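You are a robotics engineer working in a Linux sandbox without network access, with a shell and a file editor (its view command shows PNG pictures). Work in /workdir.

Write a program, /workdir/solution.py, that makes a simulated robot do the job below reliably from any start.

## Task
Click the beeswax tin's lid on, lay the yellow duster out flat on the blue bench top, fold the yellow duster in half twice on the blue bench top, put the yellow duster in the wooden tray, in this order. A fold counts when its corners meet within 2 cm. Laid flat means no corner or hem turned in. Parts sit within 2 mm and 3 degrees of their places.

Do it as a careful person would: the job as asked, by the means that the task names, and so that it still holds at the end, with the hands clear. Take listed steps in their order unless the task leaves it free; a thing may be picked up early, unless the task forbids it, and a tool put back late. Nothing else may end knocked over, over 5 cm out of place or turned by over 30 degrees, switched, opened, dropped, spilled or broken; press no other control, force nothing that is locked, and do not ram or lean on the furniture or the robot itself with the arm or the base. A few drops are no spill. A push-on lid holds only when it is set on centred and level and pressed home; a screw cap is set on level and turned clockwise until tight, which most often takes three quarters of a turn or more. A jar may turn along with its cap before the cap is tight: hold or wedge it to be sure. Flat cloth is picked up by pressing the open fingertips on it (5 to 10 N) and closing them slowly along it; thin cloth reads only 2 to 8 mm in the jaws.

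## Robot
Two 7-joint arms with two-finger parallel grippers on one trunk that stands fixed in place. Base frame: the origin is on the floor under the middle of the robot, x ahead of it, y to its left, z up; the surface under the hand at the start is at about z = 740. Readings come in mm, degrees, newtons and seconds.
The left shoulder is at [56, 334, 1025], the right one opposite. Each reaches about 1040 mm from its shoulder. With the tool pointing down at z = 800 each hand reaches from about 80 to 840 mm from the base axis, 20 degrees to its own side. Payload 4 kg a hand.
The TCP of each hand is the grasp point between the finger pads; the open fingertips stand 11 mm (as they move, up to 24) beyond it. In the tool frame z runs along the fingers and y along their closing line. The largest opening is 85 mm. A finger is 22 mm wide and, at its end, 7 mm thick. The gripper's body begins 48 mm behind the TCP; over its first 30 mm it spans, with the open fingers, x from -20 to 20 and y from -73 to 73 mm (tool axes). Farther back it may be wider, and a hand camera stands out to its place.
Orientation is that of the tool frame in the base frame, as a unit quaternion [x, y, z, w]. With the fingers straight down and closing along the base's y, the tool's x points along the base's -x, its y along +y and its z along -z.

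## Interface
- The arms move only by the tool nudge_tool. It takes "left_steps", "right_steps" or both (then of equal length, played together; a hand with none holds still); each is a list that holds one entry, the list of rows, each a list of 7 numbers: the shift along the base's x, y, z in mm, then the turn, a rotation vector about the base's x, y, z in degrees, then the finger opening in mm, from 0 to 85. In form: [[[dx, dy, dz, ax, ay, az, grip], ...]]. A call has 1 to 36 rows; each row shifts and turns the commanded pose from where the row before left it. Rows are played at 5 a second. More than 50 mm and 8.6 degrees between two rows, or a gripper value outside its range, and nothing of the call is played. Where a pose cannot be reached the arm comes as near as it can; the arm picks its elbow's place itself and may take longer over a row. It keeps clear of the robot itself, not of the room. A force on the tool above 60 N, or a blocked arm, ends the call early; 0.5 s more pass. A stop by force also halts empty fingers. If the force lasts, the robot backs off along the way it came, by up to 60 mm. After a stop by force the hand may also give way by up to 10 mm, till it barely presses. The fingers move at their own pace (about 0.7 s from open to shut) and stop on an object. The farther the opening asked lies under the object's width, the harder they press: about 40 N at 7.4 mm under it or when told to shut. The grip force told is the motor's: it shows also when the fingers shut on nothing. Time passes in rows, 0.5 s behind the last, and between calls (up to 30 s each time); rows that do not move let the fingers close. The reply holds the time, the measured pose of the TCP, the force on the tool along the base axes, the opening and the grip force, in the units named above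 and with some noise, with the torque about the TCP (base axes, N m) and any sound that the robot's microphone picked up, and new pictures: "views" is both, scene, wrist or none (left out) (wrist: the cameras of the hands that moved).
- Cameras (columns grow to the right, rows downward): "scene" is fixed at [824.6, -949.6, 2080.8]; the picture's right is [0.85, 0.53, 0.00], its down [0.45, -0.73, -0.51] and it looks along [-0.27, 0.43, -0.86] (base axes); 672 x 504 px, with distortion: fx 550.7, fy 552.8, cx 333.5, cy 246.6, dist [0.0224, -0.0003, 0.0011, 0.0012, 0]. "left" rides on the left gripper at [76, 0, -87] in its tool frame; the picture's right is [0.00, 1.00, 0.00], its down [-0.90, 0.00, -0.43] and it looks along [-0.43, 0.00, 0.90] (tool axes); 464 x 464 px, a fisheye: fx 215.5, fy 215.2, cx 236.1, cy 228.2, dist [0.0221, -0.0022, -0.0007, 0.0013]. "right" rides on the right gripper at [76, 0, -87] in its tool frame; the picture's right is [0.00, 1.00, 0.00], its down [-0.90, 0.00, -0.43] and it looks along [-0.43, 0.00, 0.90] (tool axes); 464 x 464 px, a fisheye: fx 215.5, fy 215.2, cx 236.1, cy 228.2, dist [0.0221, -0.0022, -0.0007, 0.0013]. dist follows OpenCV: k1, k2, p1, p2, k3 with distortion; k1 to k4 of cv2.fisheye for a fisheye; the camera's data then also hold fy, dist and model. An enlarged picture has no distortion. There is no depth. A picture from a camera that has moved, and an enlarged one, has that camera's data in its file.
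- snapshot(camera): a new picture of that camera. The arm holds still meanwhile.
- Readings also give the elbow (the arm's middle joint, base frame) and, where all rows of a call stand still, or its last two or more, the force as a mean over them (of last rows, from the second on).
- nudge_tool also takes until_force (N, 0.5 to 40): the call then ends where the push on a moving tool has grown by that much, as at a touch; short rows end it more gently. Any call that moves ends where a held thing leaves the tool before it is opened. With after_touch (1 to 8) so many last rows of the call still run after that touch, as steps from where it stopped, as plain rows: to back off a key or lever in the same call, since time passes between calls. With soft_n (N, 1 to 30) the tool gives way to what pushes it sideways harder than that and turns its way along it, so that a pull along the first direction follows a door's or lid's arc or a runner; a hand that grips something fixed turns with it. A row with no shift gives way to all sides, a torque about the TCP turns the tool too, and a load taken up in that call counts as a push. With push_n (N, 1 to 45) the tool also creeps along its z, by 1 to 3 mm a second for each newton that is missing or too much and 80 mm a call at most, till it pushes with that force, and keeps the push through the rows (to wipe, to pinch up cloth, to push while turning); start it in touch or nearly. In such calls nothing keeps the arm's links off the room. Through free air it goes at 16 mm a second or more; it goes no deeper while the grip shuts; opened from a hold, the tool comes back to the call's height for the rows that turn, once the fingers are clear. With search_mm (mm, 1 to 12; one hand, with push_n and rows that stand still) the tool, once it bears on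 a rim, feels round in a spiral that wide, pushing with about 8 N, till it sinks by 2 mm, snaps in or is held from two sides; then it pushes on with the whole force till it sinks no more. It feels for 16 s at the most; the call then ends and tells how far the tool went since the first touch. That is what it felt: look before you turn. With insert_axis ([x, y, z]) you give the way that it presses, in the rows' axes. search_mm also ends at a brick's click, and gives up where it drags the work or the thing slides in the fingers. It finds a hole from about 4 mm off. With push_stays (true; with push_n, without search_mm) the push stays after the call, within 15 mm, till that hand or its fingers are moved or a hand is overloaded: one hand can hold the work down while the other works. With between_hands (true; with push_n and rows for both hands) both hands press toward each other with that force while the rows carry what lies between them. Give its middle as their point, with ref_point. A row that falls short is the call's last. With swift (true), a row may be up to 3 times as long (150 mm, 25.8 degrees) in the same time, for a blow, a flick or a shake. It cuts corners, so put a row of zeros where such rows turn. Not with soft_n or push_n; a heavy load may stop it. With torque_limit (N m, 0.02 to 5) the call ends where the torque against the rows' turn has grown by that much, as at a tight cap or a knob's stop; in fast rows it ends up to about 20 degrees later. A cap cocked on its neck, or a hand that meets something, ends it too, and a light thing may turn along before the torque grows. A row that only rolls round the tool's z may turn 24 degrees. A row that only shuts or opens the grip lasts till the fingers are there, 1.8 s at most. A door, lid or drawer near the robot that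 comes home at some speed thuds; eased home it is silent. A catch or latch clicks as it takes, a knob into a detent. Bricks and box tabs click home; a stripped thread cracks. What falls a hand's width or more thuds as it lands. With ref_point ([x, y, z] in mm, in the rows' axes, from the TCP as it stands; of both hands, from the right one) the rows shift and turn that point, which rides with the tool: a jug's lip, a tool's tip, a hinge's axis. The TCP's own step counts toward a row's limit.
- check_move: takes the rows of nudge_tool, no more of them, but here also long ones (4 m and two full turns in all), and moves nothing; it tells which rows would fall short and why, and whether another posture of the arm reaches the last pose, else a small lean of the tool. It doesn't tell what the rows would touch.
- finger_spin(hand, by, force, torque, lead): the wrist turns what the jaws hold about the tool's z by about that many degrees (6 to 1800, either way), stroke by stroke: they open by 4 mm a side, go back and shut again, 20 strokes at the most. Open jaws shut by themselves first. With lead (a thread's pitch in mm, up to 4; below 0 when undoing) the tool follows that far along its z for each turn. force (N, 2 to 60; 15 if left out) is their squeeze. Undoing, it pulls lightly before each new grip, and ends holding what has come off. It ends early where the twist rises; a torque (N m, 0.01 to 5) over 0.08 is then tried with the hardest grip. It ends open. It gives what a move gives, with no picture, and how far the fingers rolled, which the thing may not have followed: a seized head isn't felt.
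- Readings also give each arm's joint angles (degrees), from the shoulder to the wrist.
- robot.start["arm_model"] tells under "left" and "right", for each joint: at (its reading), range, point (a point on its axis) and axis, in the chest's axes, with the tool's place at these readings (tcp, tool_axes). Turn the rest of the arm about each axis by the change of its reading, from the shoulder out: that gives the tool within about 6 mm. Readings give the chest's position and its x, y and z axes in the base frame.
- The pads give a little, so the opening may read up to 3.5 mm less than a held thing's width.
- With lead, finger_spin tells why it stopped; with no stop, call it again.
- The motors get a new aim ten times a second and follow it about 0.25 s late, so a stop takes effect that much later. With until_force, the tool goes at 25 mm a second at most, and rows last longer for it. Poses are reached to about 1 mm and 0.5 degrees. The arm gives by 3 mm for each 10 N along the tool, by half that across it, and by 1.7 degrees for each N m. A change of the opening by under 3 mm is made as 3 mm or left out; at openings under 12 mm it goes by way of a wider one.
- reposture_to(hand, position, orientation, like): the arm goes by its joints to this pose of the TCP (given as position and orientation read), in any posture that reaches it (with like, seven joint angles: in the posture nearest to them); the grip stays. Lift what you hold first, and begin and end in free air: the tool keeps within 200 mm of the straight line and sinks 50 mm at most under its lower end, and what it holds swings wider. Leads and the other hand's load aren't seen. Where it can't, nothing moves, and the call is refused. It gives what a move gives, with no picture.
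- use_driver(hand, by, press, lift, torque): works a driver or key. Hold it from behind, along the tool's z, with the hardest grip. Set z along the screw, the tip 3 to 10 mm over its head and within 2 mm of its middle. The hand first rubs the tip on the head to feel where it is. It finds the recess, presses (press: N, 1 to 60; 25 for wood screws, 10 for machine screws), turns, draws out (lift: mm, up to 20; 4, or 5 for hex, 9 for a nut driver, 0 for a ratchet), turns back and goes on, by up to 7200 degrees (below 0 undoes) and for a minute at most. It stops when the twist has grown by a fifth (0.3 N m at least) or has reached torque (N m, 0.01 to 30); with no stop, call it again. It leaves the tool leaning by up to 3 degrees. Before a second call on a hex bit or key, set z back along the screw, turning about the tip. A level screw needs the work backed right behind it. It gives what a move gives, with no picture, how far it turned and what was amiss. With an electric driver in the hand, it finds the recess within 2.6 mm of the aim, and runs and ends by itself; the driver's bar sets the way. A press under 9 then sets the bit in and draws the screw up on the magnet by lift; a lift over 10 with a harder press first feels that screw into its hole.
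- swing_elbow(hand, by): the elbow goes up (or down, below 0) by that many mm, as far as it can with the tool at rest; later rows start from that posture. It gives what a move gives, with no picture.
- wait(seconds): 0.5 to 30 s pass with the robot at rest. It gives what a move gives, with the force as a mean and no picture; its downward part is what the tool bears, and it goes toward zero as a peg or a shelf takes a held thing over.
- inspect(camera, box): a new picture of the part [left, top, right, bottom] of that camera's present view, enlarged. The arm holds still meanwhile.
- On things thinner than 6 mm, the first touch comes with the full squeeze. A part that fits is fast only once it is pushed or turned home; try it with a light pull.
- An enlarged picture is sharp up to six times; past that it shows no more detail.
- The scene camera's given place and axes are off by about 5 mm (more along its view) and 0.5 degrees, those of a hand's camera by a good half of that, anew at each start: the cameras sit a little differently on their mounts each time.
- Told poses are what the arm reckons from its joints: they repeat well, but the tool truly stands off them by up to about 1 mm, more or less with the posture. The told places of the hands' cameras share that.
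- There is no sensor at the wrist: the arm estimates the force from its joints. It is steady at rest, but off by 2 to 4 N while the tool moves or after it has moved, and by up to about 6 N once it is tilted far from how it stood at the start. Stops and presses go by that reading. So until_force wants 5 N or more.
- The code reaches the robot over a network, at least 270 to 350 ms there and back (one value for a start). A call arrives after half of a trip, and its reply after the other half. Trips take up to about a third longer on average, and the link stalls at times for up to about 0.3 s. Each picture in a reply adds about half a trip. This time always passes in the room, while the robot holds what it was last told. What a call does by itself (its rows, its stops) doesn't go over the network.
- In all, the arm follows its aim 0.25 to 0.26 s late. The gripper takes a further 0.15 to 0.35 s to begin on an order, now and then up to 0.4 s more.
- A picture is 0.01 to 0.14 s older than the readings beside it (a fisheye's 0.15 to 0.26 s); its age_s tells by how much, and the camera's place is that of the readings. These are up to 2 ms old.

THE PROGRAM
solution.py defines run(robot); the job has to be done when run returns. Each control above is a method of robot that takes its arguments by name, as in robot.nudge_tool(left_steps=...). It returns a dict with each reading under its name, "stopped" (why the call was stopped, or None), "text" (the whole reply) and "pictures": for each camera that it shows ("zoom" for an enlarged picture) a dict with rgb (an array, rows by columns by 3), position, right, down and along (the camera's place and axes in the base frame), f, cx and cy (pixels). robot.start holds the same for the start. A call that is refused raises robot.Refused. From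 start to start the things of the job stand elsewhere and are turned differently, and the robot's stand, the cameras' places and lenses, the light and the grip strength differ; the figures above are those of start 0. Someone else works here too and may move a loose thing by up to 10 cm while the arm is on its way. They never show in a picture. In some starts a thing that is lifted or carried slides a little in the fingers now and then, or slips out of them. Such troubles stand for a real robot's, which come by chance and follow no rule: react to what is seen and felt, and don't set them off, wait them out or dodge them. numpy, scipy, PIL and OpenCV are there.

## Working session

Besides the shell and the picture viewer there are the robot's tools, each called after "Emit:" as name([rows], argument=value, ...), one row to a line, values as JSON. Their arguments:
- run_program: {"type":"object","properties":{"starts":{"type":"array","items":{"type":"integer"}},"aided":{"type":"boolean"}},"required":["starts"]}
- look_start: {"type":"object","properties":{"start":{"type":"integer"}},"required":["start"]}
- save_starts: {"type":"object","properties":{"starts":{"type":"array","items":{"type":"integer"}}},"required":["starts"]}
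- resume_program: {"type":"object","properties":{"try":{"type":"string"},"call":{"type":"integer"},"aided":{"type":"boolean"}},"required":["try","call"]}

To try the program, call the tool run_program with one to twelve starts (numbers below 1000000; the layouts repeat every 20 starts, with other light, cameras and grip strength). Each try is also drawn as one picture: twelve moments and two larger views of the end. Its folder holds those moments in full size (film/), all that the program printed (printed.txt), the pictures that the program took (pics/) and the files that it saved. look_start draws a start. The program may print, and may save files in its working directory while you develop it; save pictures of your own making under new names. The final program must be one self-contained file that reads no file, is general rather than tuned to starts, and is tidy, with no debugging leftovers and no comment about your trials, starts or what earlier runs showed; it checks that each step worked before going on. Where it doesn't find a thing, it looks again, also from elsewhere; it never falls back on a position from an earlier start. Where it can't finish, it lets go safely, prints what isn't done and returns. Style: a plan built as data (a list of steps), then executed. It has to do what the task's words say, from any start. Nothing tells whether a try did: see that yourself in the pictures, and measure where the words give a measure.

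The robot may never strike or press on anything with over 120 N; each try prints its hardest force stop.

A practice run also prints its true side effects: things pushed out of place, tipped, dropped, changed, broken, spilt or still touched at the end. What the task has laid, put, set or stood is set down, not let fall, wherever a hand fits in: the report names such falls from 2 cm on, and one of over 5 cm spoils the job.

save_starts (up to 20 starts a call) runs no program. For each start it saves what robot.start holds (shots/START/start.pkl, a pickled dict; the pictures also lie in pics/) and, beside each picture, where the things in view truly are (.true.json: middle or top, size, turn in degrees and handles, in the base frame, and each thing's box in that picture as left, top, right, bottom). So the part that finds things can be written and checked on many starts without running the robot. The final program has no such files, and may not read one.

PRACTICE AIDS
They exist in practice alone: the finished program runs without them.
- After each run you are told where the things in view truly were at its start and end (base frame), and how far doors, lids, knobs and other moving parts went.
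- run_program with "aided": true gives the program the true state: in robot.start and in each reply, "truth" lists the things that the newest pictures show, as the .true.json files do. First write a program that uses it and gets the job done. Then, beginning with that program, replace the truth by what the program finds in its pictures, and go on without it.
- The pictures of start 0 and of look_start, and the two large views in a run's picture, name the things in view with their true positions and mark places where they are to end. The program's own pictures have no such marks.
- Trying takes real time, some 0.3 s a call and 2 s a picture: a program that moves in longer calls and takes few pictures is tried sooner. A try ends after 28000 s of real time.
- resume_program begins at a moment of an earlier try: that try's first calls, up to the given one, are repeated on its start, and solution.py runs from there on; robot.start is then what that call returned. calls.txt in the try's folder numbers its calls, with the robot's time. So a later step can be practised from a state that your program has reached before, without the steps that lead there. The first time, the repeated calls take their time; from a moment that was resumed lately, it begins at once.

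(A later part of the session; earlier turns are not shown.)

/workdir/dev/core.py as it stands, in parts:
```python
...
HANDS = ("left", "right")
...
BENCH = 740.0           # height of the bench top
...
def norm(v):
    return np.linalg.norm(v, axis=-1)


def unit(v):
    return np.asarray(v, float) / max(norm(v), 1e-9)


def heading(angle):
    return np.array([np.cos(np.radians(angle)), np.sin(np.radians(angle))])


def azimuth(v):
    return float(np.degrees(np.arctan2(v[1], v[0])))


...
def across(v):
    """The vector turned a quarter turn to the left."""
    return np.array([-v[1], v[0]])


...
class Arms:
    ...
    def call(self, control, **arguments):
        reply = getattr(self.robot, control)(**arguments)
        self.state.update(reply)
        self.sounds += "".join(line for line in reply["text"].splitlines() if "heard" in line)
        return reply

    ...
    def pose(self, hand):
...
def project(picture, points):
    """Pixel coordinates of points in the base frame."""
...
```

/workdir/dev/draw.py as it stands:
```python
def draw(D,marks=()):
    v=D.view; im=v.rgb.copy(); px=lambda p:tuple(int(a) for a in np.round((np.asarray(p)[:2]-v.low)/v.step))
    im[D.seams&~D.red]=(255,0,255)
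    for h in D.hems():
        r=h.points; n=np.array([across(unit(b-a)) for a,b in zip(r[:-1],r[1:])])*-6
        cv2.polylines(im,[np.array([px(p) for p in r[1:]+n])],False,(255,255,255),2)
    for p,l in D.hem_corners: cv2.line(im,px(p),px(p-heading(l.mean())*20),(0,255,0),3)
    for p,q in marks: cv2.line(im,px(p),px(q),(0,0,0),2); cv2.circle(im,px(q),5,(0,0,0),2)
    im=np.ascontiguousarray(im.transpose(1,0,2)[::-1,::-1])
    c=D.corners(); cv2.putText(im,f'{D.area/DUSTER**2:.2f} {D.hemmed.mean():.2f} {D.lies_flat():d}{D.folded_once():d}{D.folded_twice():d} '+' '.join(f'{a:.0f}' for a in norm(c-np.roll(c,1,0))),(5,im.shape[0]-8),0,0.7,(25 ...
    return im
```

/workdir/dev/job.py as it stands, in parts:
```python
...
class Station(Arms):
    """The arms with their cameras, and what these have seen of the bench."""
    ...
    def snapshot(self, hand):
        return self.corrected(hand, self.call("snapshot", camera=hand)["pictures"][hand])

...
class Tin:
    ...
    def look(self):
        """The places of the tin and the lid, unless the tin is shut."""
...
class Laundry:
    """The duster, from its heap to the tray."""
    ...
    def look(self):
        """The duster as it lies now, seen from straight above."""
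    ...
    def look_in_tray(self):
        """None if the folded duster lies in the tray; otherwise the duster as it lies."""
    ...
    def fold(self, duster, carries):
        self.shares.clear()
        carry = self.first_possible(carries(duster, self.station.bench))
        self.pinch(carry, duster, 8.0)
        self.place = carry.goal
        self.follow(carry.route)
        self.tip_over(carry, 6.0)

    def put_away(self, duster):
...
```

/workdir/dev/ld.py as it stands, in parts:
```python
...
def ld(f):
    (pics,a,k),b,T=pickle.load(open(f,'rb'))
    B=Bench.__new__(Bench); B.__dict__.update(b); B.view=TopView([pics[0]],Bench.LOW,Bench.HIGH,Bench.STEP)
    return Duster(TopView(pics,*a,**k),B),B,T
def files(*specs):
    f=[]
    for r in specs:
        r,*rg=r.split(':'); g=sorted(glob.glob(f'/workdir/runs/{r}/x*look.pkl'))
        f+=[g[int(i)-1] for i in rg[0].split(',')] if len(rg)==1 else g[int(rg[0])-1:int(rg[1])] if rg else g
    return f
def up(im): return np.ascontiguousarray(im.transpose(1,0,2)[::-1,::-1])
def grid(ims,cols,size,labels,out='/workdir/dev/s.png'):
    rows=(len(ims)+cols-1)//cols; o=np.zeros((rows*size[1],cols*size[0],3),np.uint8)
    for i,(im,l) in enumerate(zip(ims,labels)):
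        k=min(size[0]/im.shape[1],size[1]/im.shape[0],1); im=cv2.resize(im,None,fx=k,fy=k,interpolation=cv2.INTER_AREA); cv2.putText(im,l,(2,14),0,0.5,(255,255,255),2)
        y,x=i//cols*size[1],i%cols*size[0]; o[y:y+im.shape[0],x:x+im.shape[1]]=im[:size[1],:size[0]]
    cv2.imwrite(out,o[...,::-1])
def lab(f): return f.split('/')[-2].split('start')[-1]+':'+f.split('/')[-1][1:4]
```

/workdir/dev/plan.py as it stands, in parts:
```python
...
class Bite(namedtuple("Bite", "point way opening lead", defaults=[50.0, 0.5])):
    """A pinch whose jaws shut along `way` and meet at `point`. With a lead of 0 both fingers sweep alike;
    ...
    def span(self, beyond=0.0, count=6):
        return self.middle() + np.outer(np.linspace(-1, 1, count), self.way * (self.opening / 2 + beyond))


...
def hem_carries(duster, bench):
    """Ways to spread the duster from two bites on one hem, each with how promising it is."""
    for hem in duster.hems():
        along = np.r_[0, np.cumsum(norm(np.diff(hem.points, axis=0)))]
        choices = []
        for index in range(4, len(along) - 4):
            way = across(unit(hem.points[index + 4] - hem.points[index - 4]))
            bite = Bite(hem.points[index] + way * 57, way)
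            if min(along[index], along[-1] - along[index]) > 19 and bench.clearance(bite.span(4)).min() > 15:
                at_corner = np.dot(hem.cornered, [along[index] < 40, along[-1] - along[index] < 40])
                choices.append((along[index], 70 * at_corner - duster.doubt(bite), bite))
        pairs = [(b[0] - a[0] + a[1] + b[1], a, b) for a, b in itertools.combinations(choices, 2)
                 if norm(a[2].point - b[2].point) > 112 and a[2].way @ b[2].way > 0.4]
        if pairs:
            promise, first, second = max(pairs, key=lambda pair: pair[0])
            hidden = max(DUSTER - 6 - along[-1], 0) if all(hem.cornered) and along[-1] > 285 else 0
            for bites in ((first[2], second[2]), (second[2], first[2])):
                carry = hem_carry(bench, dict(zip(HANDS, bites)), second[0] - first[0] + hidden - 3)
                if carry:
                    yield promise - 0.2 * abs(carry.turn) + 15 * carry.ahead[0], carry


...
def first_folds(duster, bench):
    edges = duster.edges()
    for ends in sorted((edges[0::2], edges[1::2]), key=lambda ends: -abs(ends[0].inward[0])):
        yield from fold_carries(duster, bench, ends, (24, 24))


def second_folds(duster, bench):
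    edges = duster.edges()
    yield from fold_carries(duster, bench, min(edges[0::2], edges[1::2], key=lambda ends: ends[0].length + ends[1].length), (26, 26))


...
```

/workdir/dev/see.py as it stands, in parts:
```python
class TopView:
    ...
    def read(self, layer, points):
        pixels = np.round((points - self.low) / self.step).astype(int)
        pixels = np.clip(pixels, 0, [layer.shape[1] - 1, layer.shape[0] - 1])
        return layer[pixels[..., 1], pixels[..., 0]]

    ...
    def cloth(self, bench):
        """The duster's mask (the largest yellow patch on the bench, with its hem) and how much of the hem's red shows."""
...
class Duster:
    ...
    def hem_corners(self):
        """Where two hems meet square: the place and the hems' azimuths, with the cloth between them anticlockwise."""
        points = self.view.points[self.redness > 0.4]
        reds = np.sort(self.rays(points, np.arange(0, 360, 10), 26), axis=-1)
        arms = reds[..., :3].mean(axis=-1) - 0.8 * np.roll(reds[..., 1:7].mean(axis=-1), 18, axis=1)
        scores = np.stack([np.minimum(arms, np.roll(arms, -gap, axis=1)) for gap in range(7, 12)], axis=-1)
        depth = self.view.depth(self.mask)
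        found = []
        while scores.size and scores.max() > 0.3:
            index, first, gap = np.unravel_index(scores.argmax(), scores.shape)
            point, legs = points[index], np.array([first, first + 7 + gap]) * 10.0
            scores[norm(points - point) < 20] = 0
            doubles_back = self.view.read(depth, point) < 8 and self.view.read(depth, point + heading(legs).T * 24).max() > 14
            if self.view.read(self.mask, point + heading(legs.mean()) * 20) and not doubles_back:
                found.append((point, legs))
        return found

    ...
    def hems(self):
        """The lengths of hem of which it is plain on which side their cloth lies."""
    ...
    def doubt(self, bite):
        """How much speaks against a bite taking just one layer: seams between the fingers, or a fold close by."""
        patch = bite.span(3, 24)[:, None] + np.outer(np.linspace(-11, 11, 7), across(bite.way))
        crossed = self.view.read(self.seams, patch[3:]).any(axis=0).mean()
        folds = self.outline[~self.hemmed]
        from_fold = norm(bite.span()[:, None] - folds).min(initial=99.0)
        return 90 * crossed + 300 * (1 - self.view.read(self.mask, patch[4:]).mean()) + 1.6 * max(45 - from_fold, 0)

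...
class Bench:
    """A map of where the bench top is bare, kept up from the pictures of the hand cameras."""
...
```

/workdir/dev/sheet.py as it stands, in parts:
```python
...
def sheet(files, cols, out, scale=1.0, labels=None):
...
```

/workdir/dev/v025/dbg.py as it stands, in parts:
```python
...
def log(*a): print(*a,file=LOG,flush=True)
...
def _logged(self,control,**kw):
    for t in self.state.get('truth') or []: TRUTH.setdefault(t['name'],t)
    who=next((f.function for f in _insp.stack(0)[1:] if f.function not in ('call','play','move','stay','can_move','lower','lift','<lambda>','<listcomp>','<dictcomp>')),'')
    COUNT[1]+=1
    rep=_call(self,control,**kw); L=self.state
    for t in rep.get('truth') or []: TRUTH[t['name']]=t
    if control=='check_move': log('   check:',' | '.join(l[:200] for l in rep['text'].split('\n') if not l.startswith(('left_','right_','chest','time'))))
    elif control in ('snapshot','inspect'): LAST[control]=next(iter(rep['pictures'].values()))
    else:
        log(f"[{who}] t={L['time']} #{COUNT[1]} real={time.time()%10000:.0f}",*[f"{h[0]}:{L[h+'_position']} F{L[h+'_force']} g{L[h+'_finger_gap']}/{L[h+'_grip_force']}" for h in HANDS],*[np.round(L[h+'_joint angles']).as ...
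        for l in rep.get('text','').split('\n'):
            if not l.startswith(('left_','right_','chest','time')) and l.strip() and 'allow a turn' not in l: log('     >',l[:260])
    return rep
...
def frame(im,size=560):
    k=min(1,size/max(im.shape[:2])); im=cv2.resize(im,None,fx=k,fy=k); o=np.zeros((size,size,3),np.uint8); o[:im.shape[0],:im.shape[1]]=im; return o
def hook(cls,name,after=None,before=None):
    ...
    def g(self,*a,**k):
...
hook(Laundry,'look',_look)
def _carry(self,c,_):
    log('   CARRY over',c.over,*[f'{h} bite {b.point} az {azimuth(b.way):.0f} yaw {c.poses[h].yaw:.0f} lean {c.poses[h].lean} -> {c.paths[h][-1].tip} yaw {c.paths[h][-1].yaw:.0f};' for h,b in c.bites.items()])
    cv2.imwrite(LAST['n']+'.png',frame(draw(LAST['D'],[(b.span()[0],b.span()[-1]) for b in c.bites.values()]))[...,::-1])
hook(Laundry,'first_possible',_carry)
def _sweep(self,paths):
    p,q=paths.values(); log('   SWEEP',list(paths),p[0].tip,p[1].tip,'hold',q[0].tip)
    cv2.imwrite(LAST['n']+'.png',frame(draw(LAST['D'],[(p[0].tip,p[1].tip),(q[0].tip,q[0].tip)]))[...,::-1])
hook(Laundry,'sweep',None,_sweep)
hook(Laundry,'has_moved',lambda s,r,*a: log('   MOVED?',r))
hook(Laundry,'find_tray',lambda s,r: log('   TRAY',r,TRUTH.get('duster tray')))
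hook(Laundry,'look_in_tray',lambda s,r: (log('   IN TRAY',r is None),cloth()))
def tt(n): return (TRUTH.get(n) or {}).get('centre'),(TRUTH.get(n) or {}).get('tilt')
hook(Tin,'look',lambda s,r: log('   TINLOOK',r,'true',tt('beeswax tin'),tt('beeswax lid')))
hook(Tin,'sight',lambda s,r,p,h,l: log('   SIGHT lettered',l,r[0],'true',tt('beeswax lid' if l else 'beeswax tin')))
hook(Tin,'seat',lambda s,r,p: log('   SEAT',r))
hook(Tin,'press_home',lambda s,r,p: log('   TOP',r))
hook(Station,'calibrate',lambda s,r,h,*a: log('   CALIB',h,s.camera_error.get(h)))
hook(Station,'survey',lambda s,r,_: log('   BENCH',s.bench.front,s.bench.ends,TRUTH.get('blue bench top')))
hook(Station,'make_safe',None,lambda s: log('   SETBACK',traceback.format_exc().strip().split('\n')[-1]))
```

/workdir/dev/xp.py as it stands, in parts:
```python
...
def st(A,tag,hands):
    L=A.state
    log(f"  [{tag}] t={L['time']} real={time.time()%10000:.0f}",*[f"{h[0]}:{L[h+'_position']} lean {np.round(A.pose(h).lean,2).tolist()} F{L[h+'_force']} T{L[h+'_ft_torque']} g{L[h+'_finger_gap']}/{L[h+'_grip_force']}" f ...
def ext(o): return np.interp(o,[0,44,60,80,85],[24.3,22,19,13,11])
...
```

View /workdir/dev/s.png

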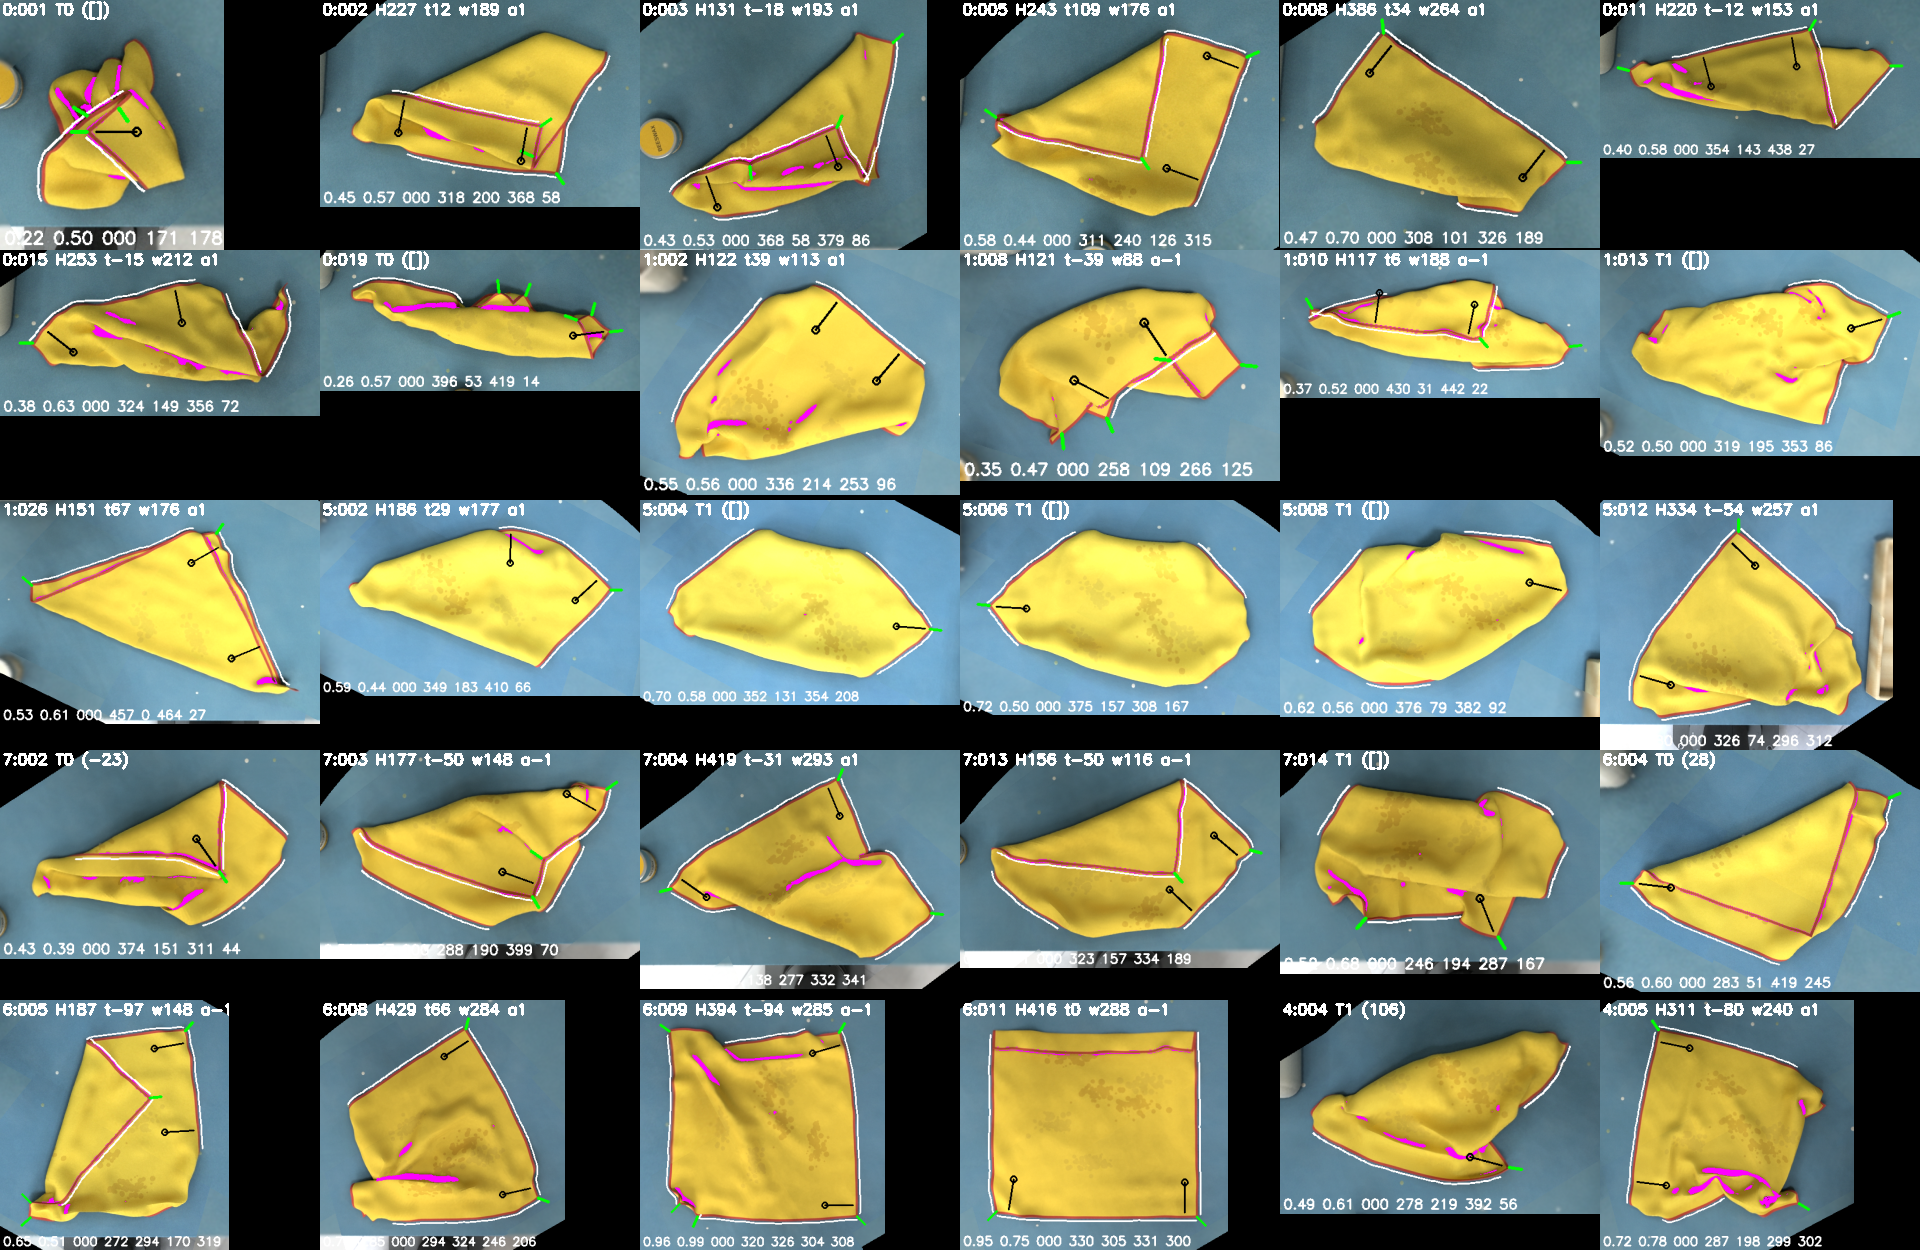

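```bash
cd /workdir/dev; cat > t7.py <<'E'
from ld import *
ims=[]
for f in files('025_start7:13','025_start6:4','025_start1:26'):
    D,B,T=ld(f); print(lab(f),[(int(p),int(c.turn),int(c.width)) for p,c in hem_carries(D,B)])
    for hem in D.hems():
        print('  hem',hem.points[0],hem.points[-1],len(hem.points),hem.cornered)
        print('    ',[int(D.doubt(Bite(hem.points[i]+across(unit(hem.points[i+4]-hem.points[i-4]))*57,across(unit(hem.points[i+4]-hem.points[i-4]))))) for i in range(4,len(hem.points)-4,2)])
    im=np.hstack([up(D.view.rgb),up(np.dstack([(D.redness*255).astype(np.uint8),D.seams*np.uint8(120),D.mask*np.uint8(80)]))]); ims.append(im)
grid(ims,1,(1100,400),['']*3)
E
python3 t7.py
```

```text
7:013 [(142, 5, 145), (156, -50, 116)]
  hem [498. 211.] [458. -84.] 76 [False, True]
     [360, 336, 306, 286, 269, 240, 222, 202, 190, 171, 148, 108, 96, 77, 63, 57, 52, 44, 39, 33, 25, 19, 13, 7, 0, 0, 0, 0, 0, 0, 0, 0, 0, 0]
  hem [370. -94.] [ 496. -208.] 44 [False, True]
     [33, 21, 8, 0, 0, 0, 0, 0, 0, 0, 0, 0, 0, 0, 0, 0, 0, 0]
  hem [ 496. -208.] [608. -96.] 41 [True, False]
     [0, 0, 0, 0, 0, 0, 0, 0, 0, 0, 25, 51, 64, 90, 100, 112, 112]
  hem [458. -84.] [609. -96.] 39 [True, False]
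     [0, 0, 0, 0, 0, 0, 0, 0, 0, 13, 30, 48, 75, 108, 136, 180]
  hem [465. 209.] [372. 105.] 37 [False, False]
     [91, 107, 98, 65, 28, 0, 0, 0, 0, 0, 0, 0, 0, 9, 22]
6:004 [(28, 24, 204)]
  hem [587. 290.] [464.  57.] 68 [True, False]
     [157, 144, 136, 132, 128, 123, 114, 104, 94, 90, 90, 90, 90, 90, 90, 90, 90, 90, 90, 90, 90, 90, 90, 90, 90, 90, 90, 90, 95, 107]
  hem [535. -40.] [ 722. -116.] 52 [False, True]
     [113, 100, 90, 90, 90, 90, 90, 90, 90, 90, 90, 90, 90, 90, 90, 90, 90, 91, 90, 93, 101, 117]
1:026 [(151, 67, 176), (128, -19, 224)]
  hem [378. -85.] [633.  37.] 73 [False, True]
     [318, 267, 180, 112, 67, 48, 37, 30, 20, 10, 3, 0, 0, 0, 0, 25, 51, 77, 90, 90, 90, 90, 90, 90, 90, 90, 90, 90, 90, 90, 90, 90, 90]
  hem [636.  72.] [548. 340.] 72 [False, True]
     [0, 0, 0, 0, 0, 0, 0, 0, 0, 0, 0, 0, 0, 12, 38, 64, 90, 90, 90, 90, 90, 90, 98, 105, 114, 121, 129, 139, 150, 180, 209, 252]
```

View /workdir/dev/s.png

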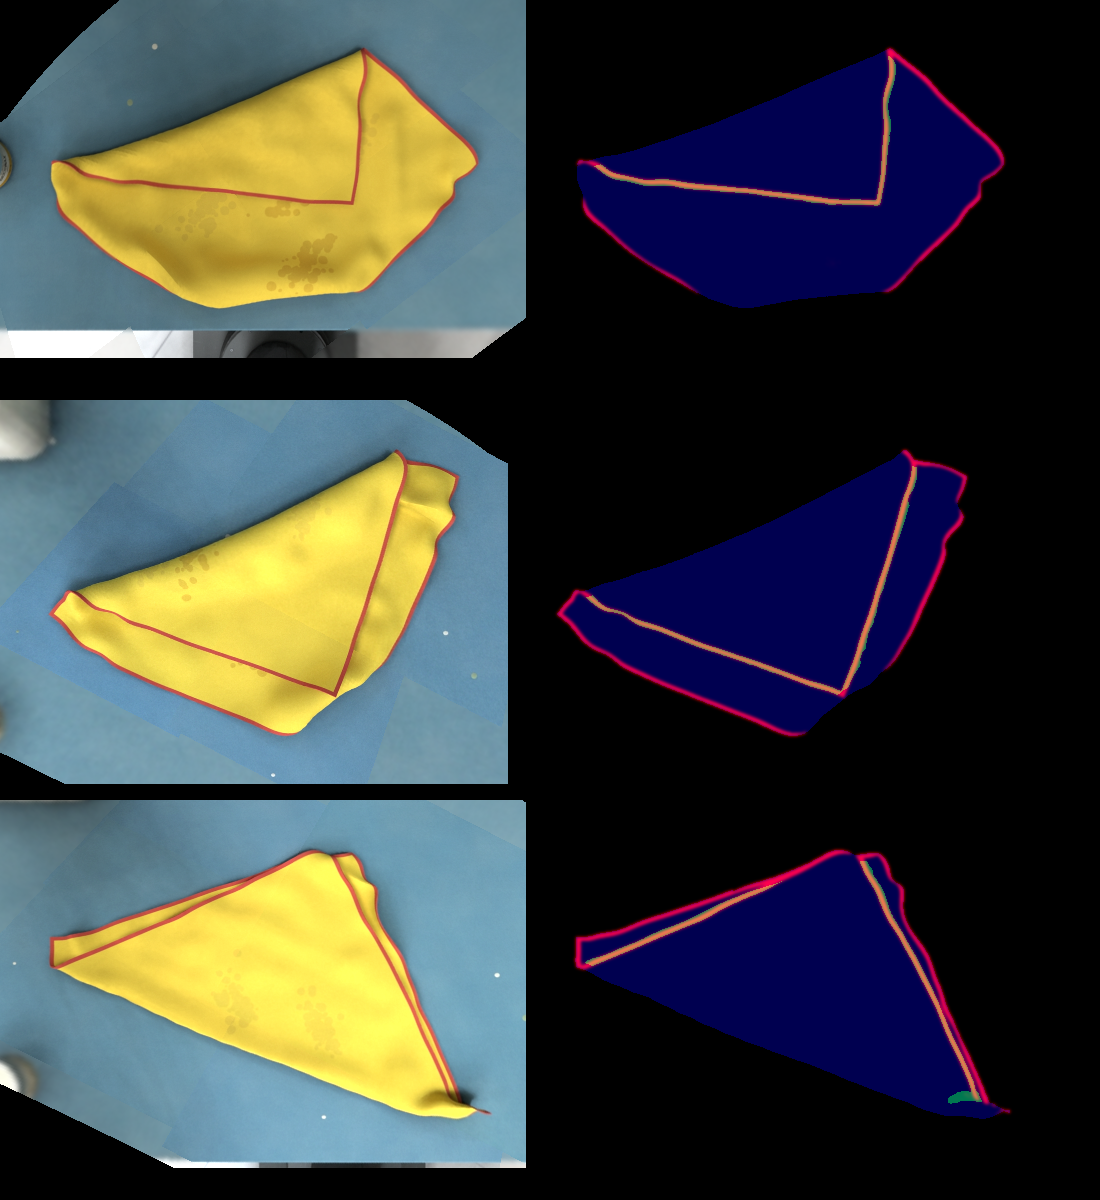

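```bash
cd /workdir/dev; python3 - <<'E'
s=open('see.py').read()
s=s.replace('''            doubles_back = self.view.read(depth, point) < 8 and self.view.read(depth, point + heading(legs).T * 24).max() > 14
''','''            outer, inner = sorted(self.view.read(depth, point + heading(legs).T * 24))
            doubles_back = self.view.read(depth, point) < 8 and outer < 7 and inner > 14
''')
open('see.py','w').write(s)
s=open('plan.py').read()
s=s.replace("if norm(a[2].point - b[2].point) > 112 and","if min(b[0] - a[0], norm(a[2].point - b[2].point)) > 112 and")
open('plan.py','w').write(s)
s=open('dbg.py').read()
a=s.index('def _carry('); b=s.index("hook(Laundry,'has_moved'")
s=s[:a]+'''def _carry(self,c,_):
    log('   CARRY over',c.over,'turn %.0f width %.0f'%(c.turn,c.width),*[f'{h} bite {b.point} az {azimuth(b.way):.0f} yaw {c.poses[h].yaw:.0f} lean {c.poses[h].lean} -> {c.route[-1][h].tip} yaw {c.route[-1][h].yaw:.0f};' for h,b in c.bites.items()])
    cv2.imwrite(LAST['n']+'.png',frame(draw(LAST['D'],[(b.span()[0],b.span()[-1]) for b in c.bites.values()]))[...,::-1])
    LAST['carry']=c
hook(Laundry,'first_possible',_carry)
SPY=[False,0]
def spy(L,tag):
    if not SPY[0]: return
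    st=L.station; c=LAST['carry']; m=np.mean([st.pose(h).tip for h in c.bites],axis=0); m[2]=(m[2]+BENCH)/2
    u=project(st.robot.start['pictures']['scene'] if 'scene' in st.robot.start['pictures'] else SCENE[0],m); w=75 if c.width>200 else 55
    box=[int(v) for v in np.clip([u[0]-w,u[1]-w*.75,u[0]+w,u[1]+w*.75],0,[671,503,671,503])]
    im=st.call('inspect',camera='scene',box=box)['pictures']['zoom']['rgb']; SPY[1]+=1
    cv2.imwrite(f"{LAST['n'][:4]}_s{SPY[1]:02d}_{tag}.jpg",im[...,::-1]); log('   SPY',tag); cloth()
SCENE=[]
hook(Laundry,'pinch',lambda s,r,*a: spy(s,'pinch'))
_follow=Laundry.follow
def follow(self,route):
    if not SPY[0] or len(route)<6: _follow(self,route); return spy(self,'part')
    cuts=[0,4,7,len(route)] if len(route)==9 else [0,3,len(route)]
    for a,b in zip(cuts,cuts[1:]): _follow(self,route[a:b]); spy(self,f'way{b}')
Laundry.follow=follow
for name in ('fold','put_away'):
    hook(Laundry,name,lambda s,r,*a: (spy(s,'end'),SPY.__setitem__(0,False)),lambda s,*a: SPY.__setitem__(0,True))
hook(Laundry,'spread',None,lambda s,*a: SPY.__setitem__(0,False))
'''+s[b:]
s=s.replace("""F{L[h+'_force']} g{""","""F{L[h+'_force']} T{L[h+'_ft_torque']} g{""")
open('dbg.py','w').write(s)
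E
cat > xp2.py <<'E'
def run(robot):
    st=Station(robot); L=Laundry(st)
    SCENE.append(st.call('snapshot',camera='scene')['pictures']['scene'])
    st.bench=Bench([st.snapshot(h) for h in HANDS]); st.bench.tin=np.array([493.,283.]); log('front',st.bench.front)
    st.camera_error={}
    L.place=np.array([545.,0]); D=L.look()
    L.fold(D,second_folds); D=L.look()
    L.put_away(D); L.look_in_tray()
E
cat > sj.py <<'E'
import glob,sys
from sheet import sheet
f=[g for r in sys.argv[3:] for g in sorted(glob.glob(f'/workdir/runs/{r}'))]
sheet(f,int(sys.argv[1]),'/workdir/dev/s.png',float(sys.argv[2]),[a.split('/')[-2].split('start')[-1]+':'+a.split('/')[-1][1:-4] for a in f]); print(len(f))
E
cat sheet.py; cat > f.sh <<'E'
#!/bin/bash
# f.sh RUN_startN from to [width]
sed -n "/$2/,/$3/p" /workdir/runs/$1/log.txt | grep -v 'stops so far' | sed -E -e 's/ real=[0-9]*//' -e 's/ \[[-0-9 ]*\] \[[-0-9 ]*\]$//' -e 's/ [lr]:\[[0-9.]*, -?[0-9.]*, 10[56][0-9.]*\] F\[[^]]*\] T\[[^]]*\] g[0-9.\/]*//' -e 's/ T\[[^]]*\]//g' | cut -c1-${4:-170}
E
./mk.sh core.py see.py plan.py job.py draw.py dbg.py xp2.py; cat > t8.py <<'E'
import os; os.chdir('/tmp')
from ld import *
for f in files('025_start4:14,30','025_start5:28','025_start7:30'):
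    D,B,T=ld(f); print(B.front,[(int(c.turn),int(c.width),[(p.tip,int(p.yaw),p.lean) for p in c.poses.values()],[(p.tip,int(p.yaw),p.lean) for p in c.route[-1].values()]) for c in filter(None,second_folds(D,B))])
for f in files('025_start4:13,29','025_start5:18,27','025_start7:6'):
    D,B,T=ld(f); print(B.front,[(int(c.turn),int(c.width),[(p.tip,int(p.yaw),p.lean) for p in c.poses.values()]) for c in filter(None,first_folds(D,B))])
E
PYTHONPATH=/workdir/dev python3 t8.py
```

```text
import sys, cv2, numpy as np
def sheet(files, cols, out, scale=1.0, labels=None):
    ims=[]
    for i,f in enumerate(files):
        im=cv2.imread(f) if isinstance(f,str) else f.copy()
        if scale!=1: im=cv2.resize(im,None,fx=scale,fy=scale,interpolation=cv2.INTER_AREA if scale<1 else cv2.INTER_CUBIC)
        if labels: cv2.putText(im,str(labels[i]),(4,18),0,0.6,(0,255,0),2)
        ims.append(im)
    h=max(i.shape[0] for i in ims); w=max(i.shape[1] for i in ims)
    rows=(len(ims)+cols-1)//cols
    S=np.zeros((rows*h,cols*w,3),np.uint8)
    for i,im in enumerate(ims):
        r,c=divmod(i,cols); S[r*h:r*h+im.shape[0],c*w:c*w+im.shape[1]]=im
    cv2.imwrite(out,S)Traceback (most recent call last):
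  File "/workdir/dev/t8.py", line 2, in <module>
    from ld import *
  File "/workdir/dev/ld.py", line 2, in <module>
    from solution import *
  File "/workdir/solution.py", line 10, in <module>
    import cv2
ModuleNotFoundError: No module named 'cv2'
```

```bash
cd /workdir/dev; echo $PYTHONPATH; python3 t8.py
```

```text
230.0 [(-90, 102, [(array([480., -97., 740.]), 0, array([26.,  0.])), (array([584., -95., 740.]), 0, array([-24.,  -0.]))], [(array([500.,  -9., 753.]), -90, array([ -0., -26.])), (array([ 500., -111.,  753.]), -90, array([-0., 26.]))])]
230.0 [(-94, 112, [(array([461., -95., 740.]), 4, array([22.,  2.])), (array([575., -85., 740.]), 4, array([-22.,  -2.]))], [(array([500.,  -4., 752.]), -90, array([  0., -22.])), (array([ 500., -116.,  753.]), -90, array([-0., 24.]))])]
330.0 [(-90, 108, [(array([413., -23., 740.]), 0, array([24.,  0.])), (array([523., -22., 740.]), 0, array([-24.,  -0.]))], [(array([510.,  -6., 753.]), -90, array([  0., -24.])), (array([ 510., -114.,  753.]), -90, array([-0., 24.]))]), (89, 108, [(array([523., -22., 740.]), 0, array([-24.,  -0.])), (array([413., -23., 740.]), 0, array([24.,  0.]))], [(array([510.,  -6., 753.]), 89, array([ -0., -24.])), (array([ 510., -114.,  753.]), 90, array([ 0., 24.]))])]
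334.0 [(-93, 104, [(array([424., -38., 740.]), 3, array([24.,  1.])), (array([530., -32., 740.]), 3, array([-26.,  -2.]))], [(array([520.,  -8., 753.]), -90, array([  0., -24.])), (array([ 520., -112.,  753.]), -90, array([-0., 26.]))]), (86, 104, [(array([530., -32., 740.]), 3, array([-24.,  -1.])), (array([424., -38., 740.]), 3, array([26.,  2.]))], [(array([520.,  -8., 753.]), 90, array([ -0., -24.])), (array([ 520., -112.,  753.]), 90, array([ 0., 26.]))])]
230.0 [(-3, 285, [(array([470.,  44., 735.]), -86, array([ 0., -0.])), (array([ 490., -243.,  735.]), 93, array([-0.,  0.]))]), (-90, 283, [(array([ 337., -101.,  735.]), 0, array([0., 0.])), (array([622., -97., 735.]), 0, array([0., 0.]))]), (89, 283, [(array([622., -97., 736.]), 0, array([2., 0.])), (array([ 337., -101.,  735.]), 0, array([0., 0.]))])]
230.0 [(2, 283, [(array([484.,  37., 735.]), -92, array([-0., -0.])), (array([ 473., -248.,  735.]), 87, array([0., 0.]))]), (-87, 280, [(array([338., -98., 735.]), -2, array([ 0., -0.])), (array([ 620., -112.,  735.]), -2, array([ 0., -0.]))]), (92, 280, [(array([ 620., -112.,  736.]), -2, array([ 4., -0.])), (array([338., -98., 735.]), -2, array([ 0., -0.]))])]
330.0 [(1, 283, [(array([567., 147., 735.]), -91, array([-0., -0.])), (array([ 562., -138.,  735.]), 88, array([0., 0.]))]), (-90, 292, [(array([420.,   3., 735.]), 0, array([0., 0.])), (array([714.,   4., 737.]), 0, array([6., 0.]))]), (89, 292, [(array([714.,   4., 737.]), 0, array([6., 0.])), (array([420.,   3., 735.]), 0, array([0., 0.]))])]
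330.0 [(-4, 285, [(array([546., 119., 735.]), -85, array([ 0., -0.])), (array([ 566., -167.,  735.]), 94, array([-0.,  0.]))]), (-93, 291, [(array([411., -33., 735.]), 3, array([0., 0.])), (array([703., -16., 736.]), 3, array([4., 0.]))]), (86, 291, [(array([703., -16., 737.]), 3, array([6., 0.])), (array([411., -33., 735.]), 3, array([0., 0.]))])]
334.0 [(0, 285, [(array([564., 126., 735.]), -90, array([-0., -0.])), (array([ 562., -162.,  735.]), 89, array([0., 0.]))]), (-87, 275, [(array([422., -12., 735.]), -2, array([ 0., -0.])), (array([699., -24., 736.]), -2, array([ 2., -0.]))]), (92, 275, [(array([699., -24., 737.]), -2, array([ 6., -0.])), (array([422., -12., 735.]), -2, array([ 0., -0.]))])]
```

Emit:
resume_program(try="023_start7", call=129, aided=true)

```text
start 7: the program crashed; ended at 274 s after 19 calls; force stops 0; side effects: none; picture: runs/027_start7/film.png
truly, at the start (base frame, mm): beeswax tin middle [493.0, 283.0, 754.0], turned -9.0 degrees; beeswax lid middle [410.0, 443.0, 745.0], turned 58.0 degrees; yellow duster middle [425.0, -65.0, 759.0], its own corners [[462.0, -10.0, 741.0], [544.0, -85.0, 741.0], [397.0, -27.0, 789.0], [397.0, 20.0, 741.0]], 22% lying open; blue bench top top [628.0, -10.0, 740.0], turned -90.0 degrees; duster tray top [491.0, -460.0, 745.0], turned -91.0 degrees; pink t-shirt middle [798.0, 425.0, 776.0], its own corners (two of the hem, then the upper outer ends) [[728.0, 423.0, 746.0], [789.0, 424.0, 746.0], [828.0, 329.0, 745.0], [741.0, 506.0, 749.0]], the middle of its top edge [883.0, 427.0, 747.0], 19% lying open; wash basket middle [793.0, 420.0, 777.0], turned -90.0 degrees
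truly, at the end (base frame, mm): beeswax tin middle [493.0, 283.0, 754.0], turned -9.0 degrees; beeswax lid middle [410.0, 443.0, 745.0], turned 58.0 degrees; yellow duster middle [544.0, -1.0, 745.0], its own corners [[437.0, -109.0, 741.0], [473.0, -148.0, 741.0], [477.0, 147.0, 741.0], [469.0, 141.0, 751.0]], 46% lying open; blue bench top top [628.0, -10.0, 740.0], turned -90.0 degrees; duster tray top [491.0, -460.0, 745.0], turned -91.0 degrees
Traceback (most recent call last):
  File "solution.py", line 1393, in run
    L.fold(D,second_folds); D=L.look()
    ~~~~~~^^^^^^^^^^^^^^^^
  File "solution.py", line 1335, in g
    r=f(self,*a,**k)
  File "solution.py", line 1218, in fold
    self.pinch(carry, duster, 8.0)
    ~~~~~~~~~~^^^^^^^^^^^^^^^^^^^^
  File "solution.py", line 1335, in g
    r=f(self,*a,**k)
  File "solution.py", line 1152, in pinch
    raise Setback("the pinch did not take the cloth well")
<run_path>.Setback: the pinch did not take the cloth well
```

```bash
cd /workdir/dev; R=$(ls ../runs | tail -1); ./f.sh $R front XXXX 230; python3 sj.py 4 0.7 "$R/x*.jpg"
```

```text
front 334.0
[view_from] t=246.9 #4 r:[399.8, -477.4, 1053.7] F[-1.0, -0.6, -1.0] g85.2/0.1
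   SEEN x001_look #9 area 0.53 hemmed 0.68 flaps [] flat 0 once 1 twice 0 [336.6 160.6 339.2 166.4] [ 464.2 -169.8  624.8 -170.2  632.4  168.9  466.1  166.8]
   cloth [[459, -167, 742], [471, -170, 741], [476, 166, 741], [465, 161, 750]] top 759.0 open 0.51 DIST [12, 336, 15, 328, 333, 331]
   check: every row is in reach
   CARRY over True turn -88 width 115 left bite [482.9  -2.6] az 88 yaw -2 lean [30.  -0.8] -> [520.   -2.5 752.2] yaw -90; right bite [599.9  -5.7] az 88 yaw -2 lean [-14.    0.4] -> [ 520.  -117.5  752.2] yaw -90;
[press_on] t=254.8 #11 l:[470.3, -2.7, 797.4] F[1.5, -1.2, 1.4] g78.3/0.1 r:[604.8, -7.2, 796.5] F[-0.1, -0.2, -1.3] g78.0/0.1
   MOVED? False
   MOVED? False
[press_on] t=258.7 #14 l:[471.3, -2.5, 761.3] F[-0.6, -1.0, 3.1] g78.3/0.1 r:[606.3, -5.4, 759.5] F[-0.4, -0.2, 1.0] g78.0/0.3
[press_on] t=260.6 #15 l:[473.5, -2.9, 759.1] F[-2.2, -2.3, 5.4] g78.9/1.9 r:[604.9, -4.7, 756.7] F[-1.4, -1.5, 7.2] g79.2/2.2
[pinch] t=267.4 #16 l:[472.3, -4.3, 768.2] F[1.6, -2.4, 8.3] g6.0/10.2 r:[607.8, -6.0, 767.8] F[-2.1, -2.4, 8.8] g8.1/12.6
[smooth_out] t=268.9 #17 l:[472.1, -4.1, 768.3] F[1.6, -2.9, 6.7] g6.0/10.5 r:[607.9, -6.1, 768.0] F[-2.1, -1.2, 6.1] g8.1/12.5
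[smooth_out] t=272.1 #18 l:[475.1, -3.5, 758.1] F[-0.4, -2.4, 4.1] g79.2/0.8 r:[604.7, -5.3, 756.1] F[-0.3, -1.0, 4.8] g79.2/2.1
[smooth_out] t=273.7 #19 l:[474.7, -2.6, 836.7] F[-0.7, -2.4, 0.2] g78.3/0.2 r:[603.8, -5.8, 832.6] F[-0.9, 0.1, -0.5] g78.3/0.1Traceback (most recent call last):
  File "/workdir/dev/sj.py", line 4, in <module>
    sheet(f,int(sys.argv[1]),'/workdir/dev/s.png',float(sys.argv[2]),[a.split('/')[-2].split('start')[-1]+':'+a.split('/')[-1][1:-4] for a in f]); print(len(f))
    ~~~~~^^^^^^^^^^^^^^^^^^^^^^^^^^^^^^^^^^^^^^^^^^^^^^^^^^^^^^^^^^^^^^^^^^^^^^^^^^^^^^^^^^^^^^^^^^^^^^^^^^^^^^^^^^^^^^^^^^^^^^^^^^^^^^^^^^^^^^^^
  File "/workdir/dev/sheet.py", line 9, in sheet
    h=max(i.shape[0] for i in ims); w=max(i.shape[1] for i in ims)
ValueError: max() iterable argument is empty
```

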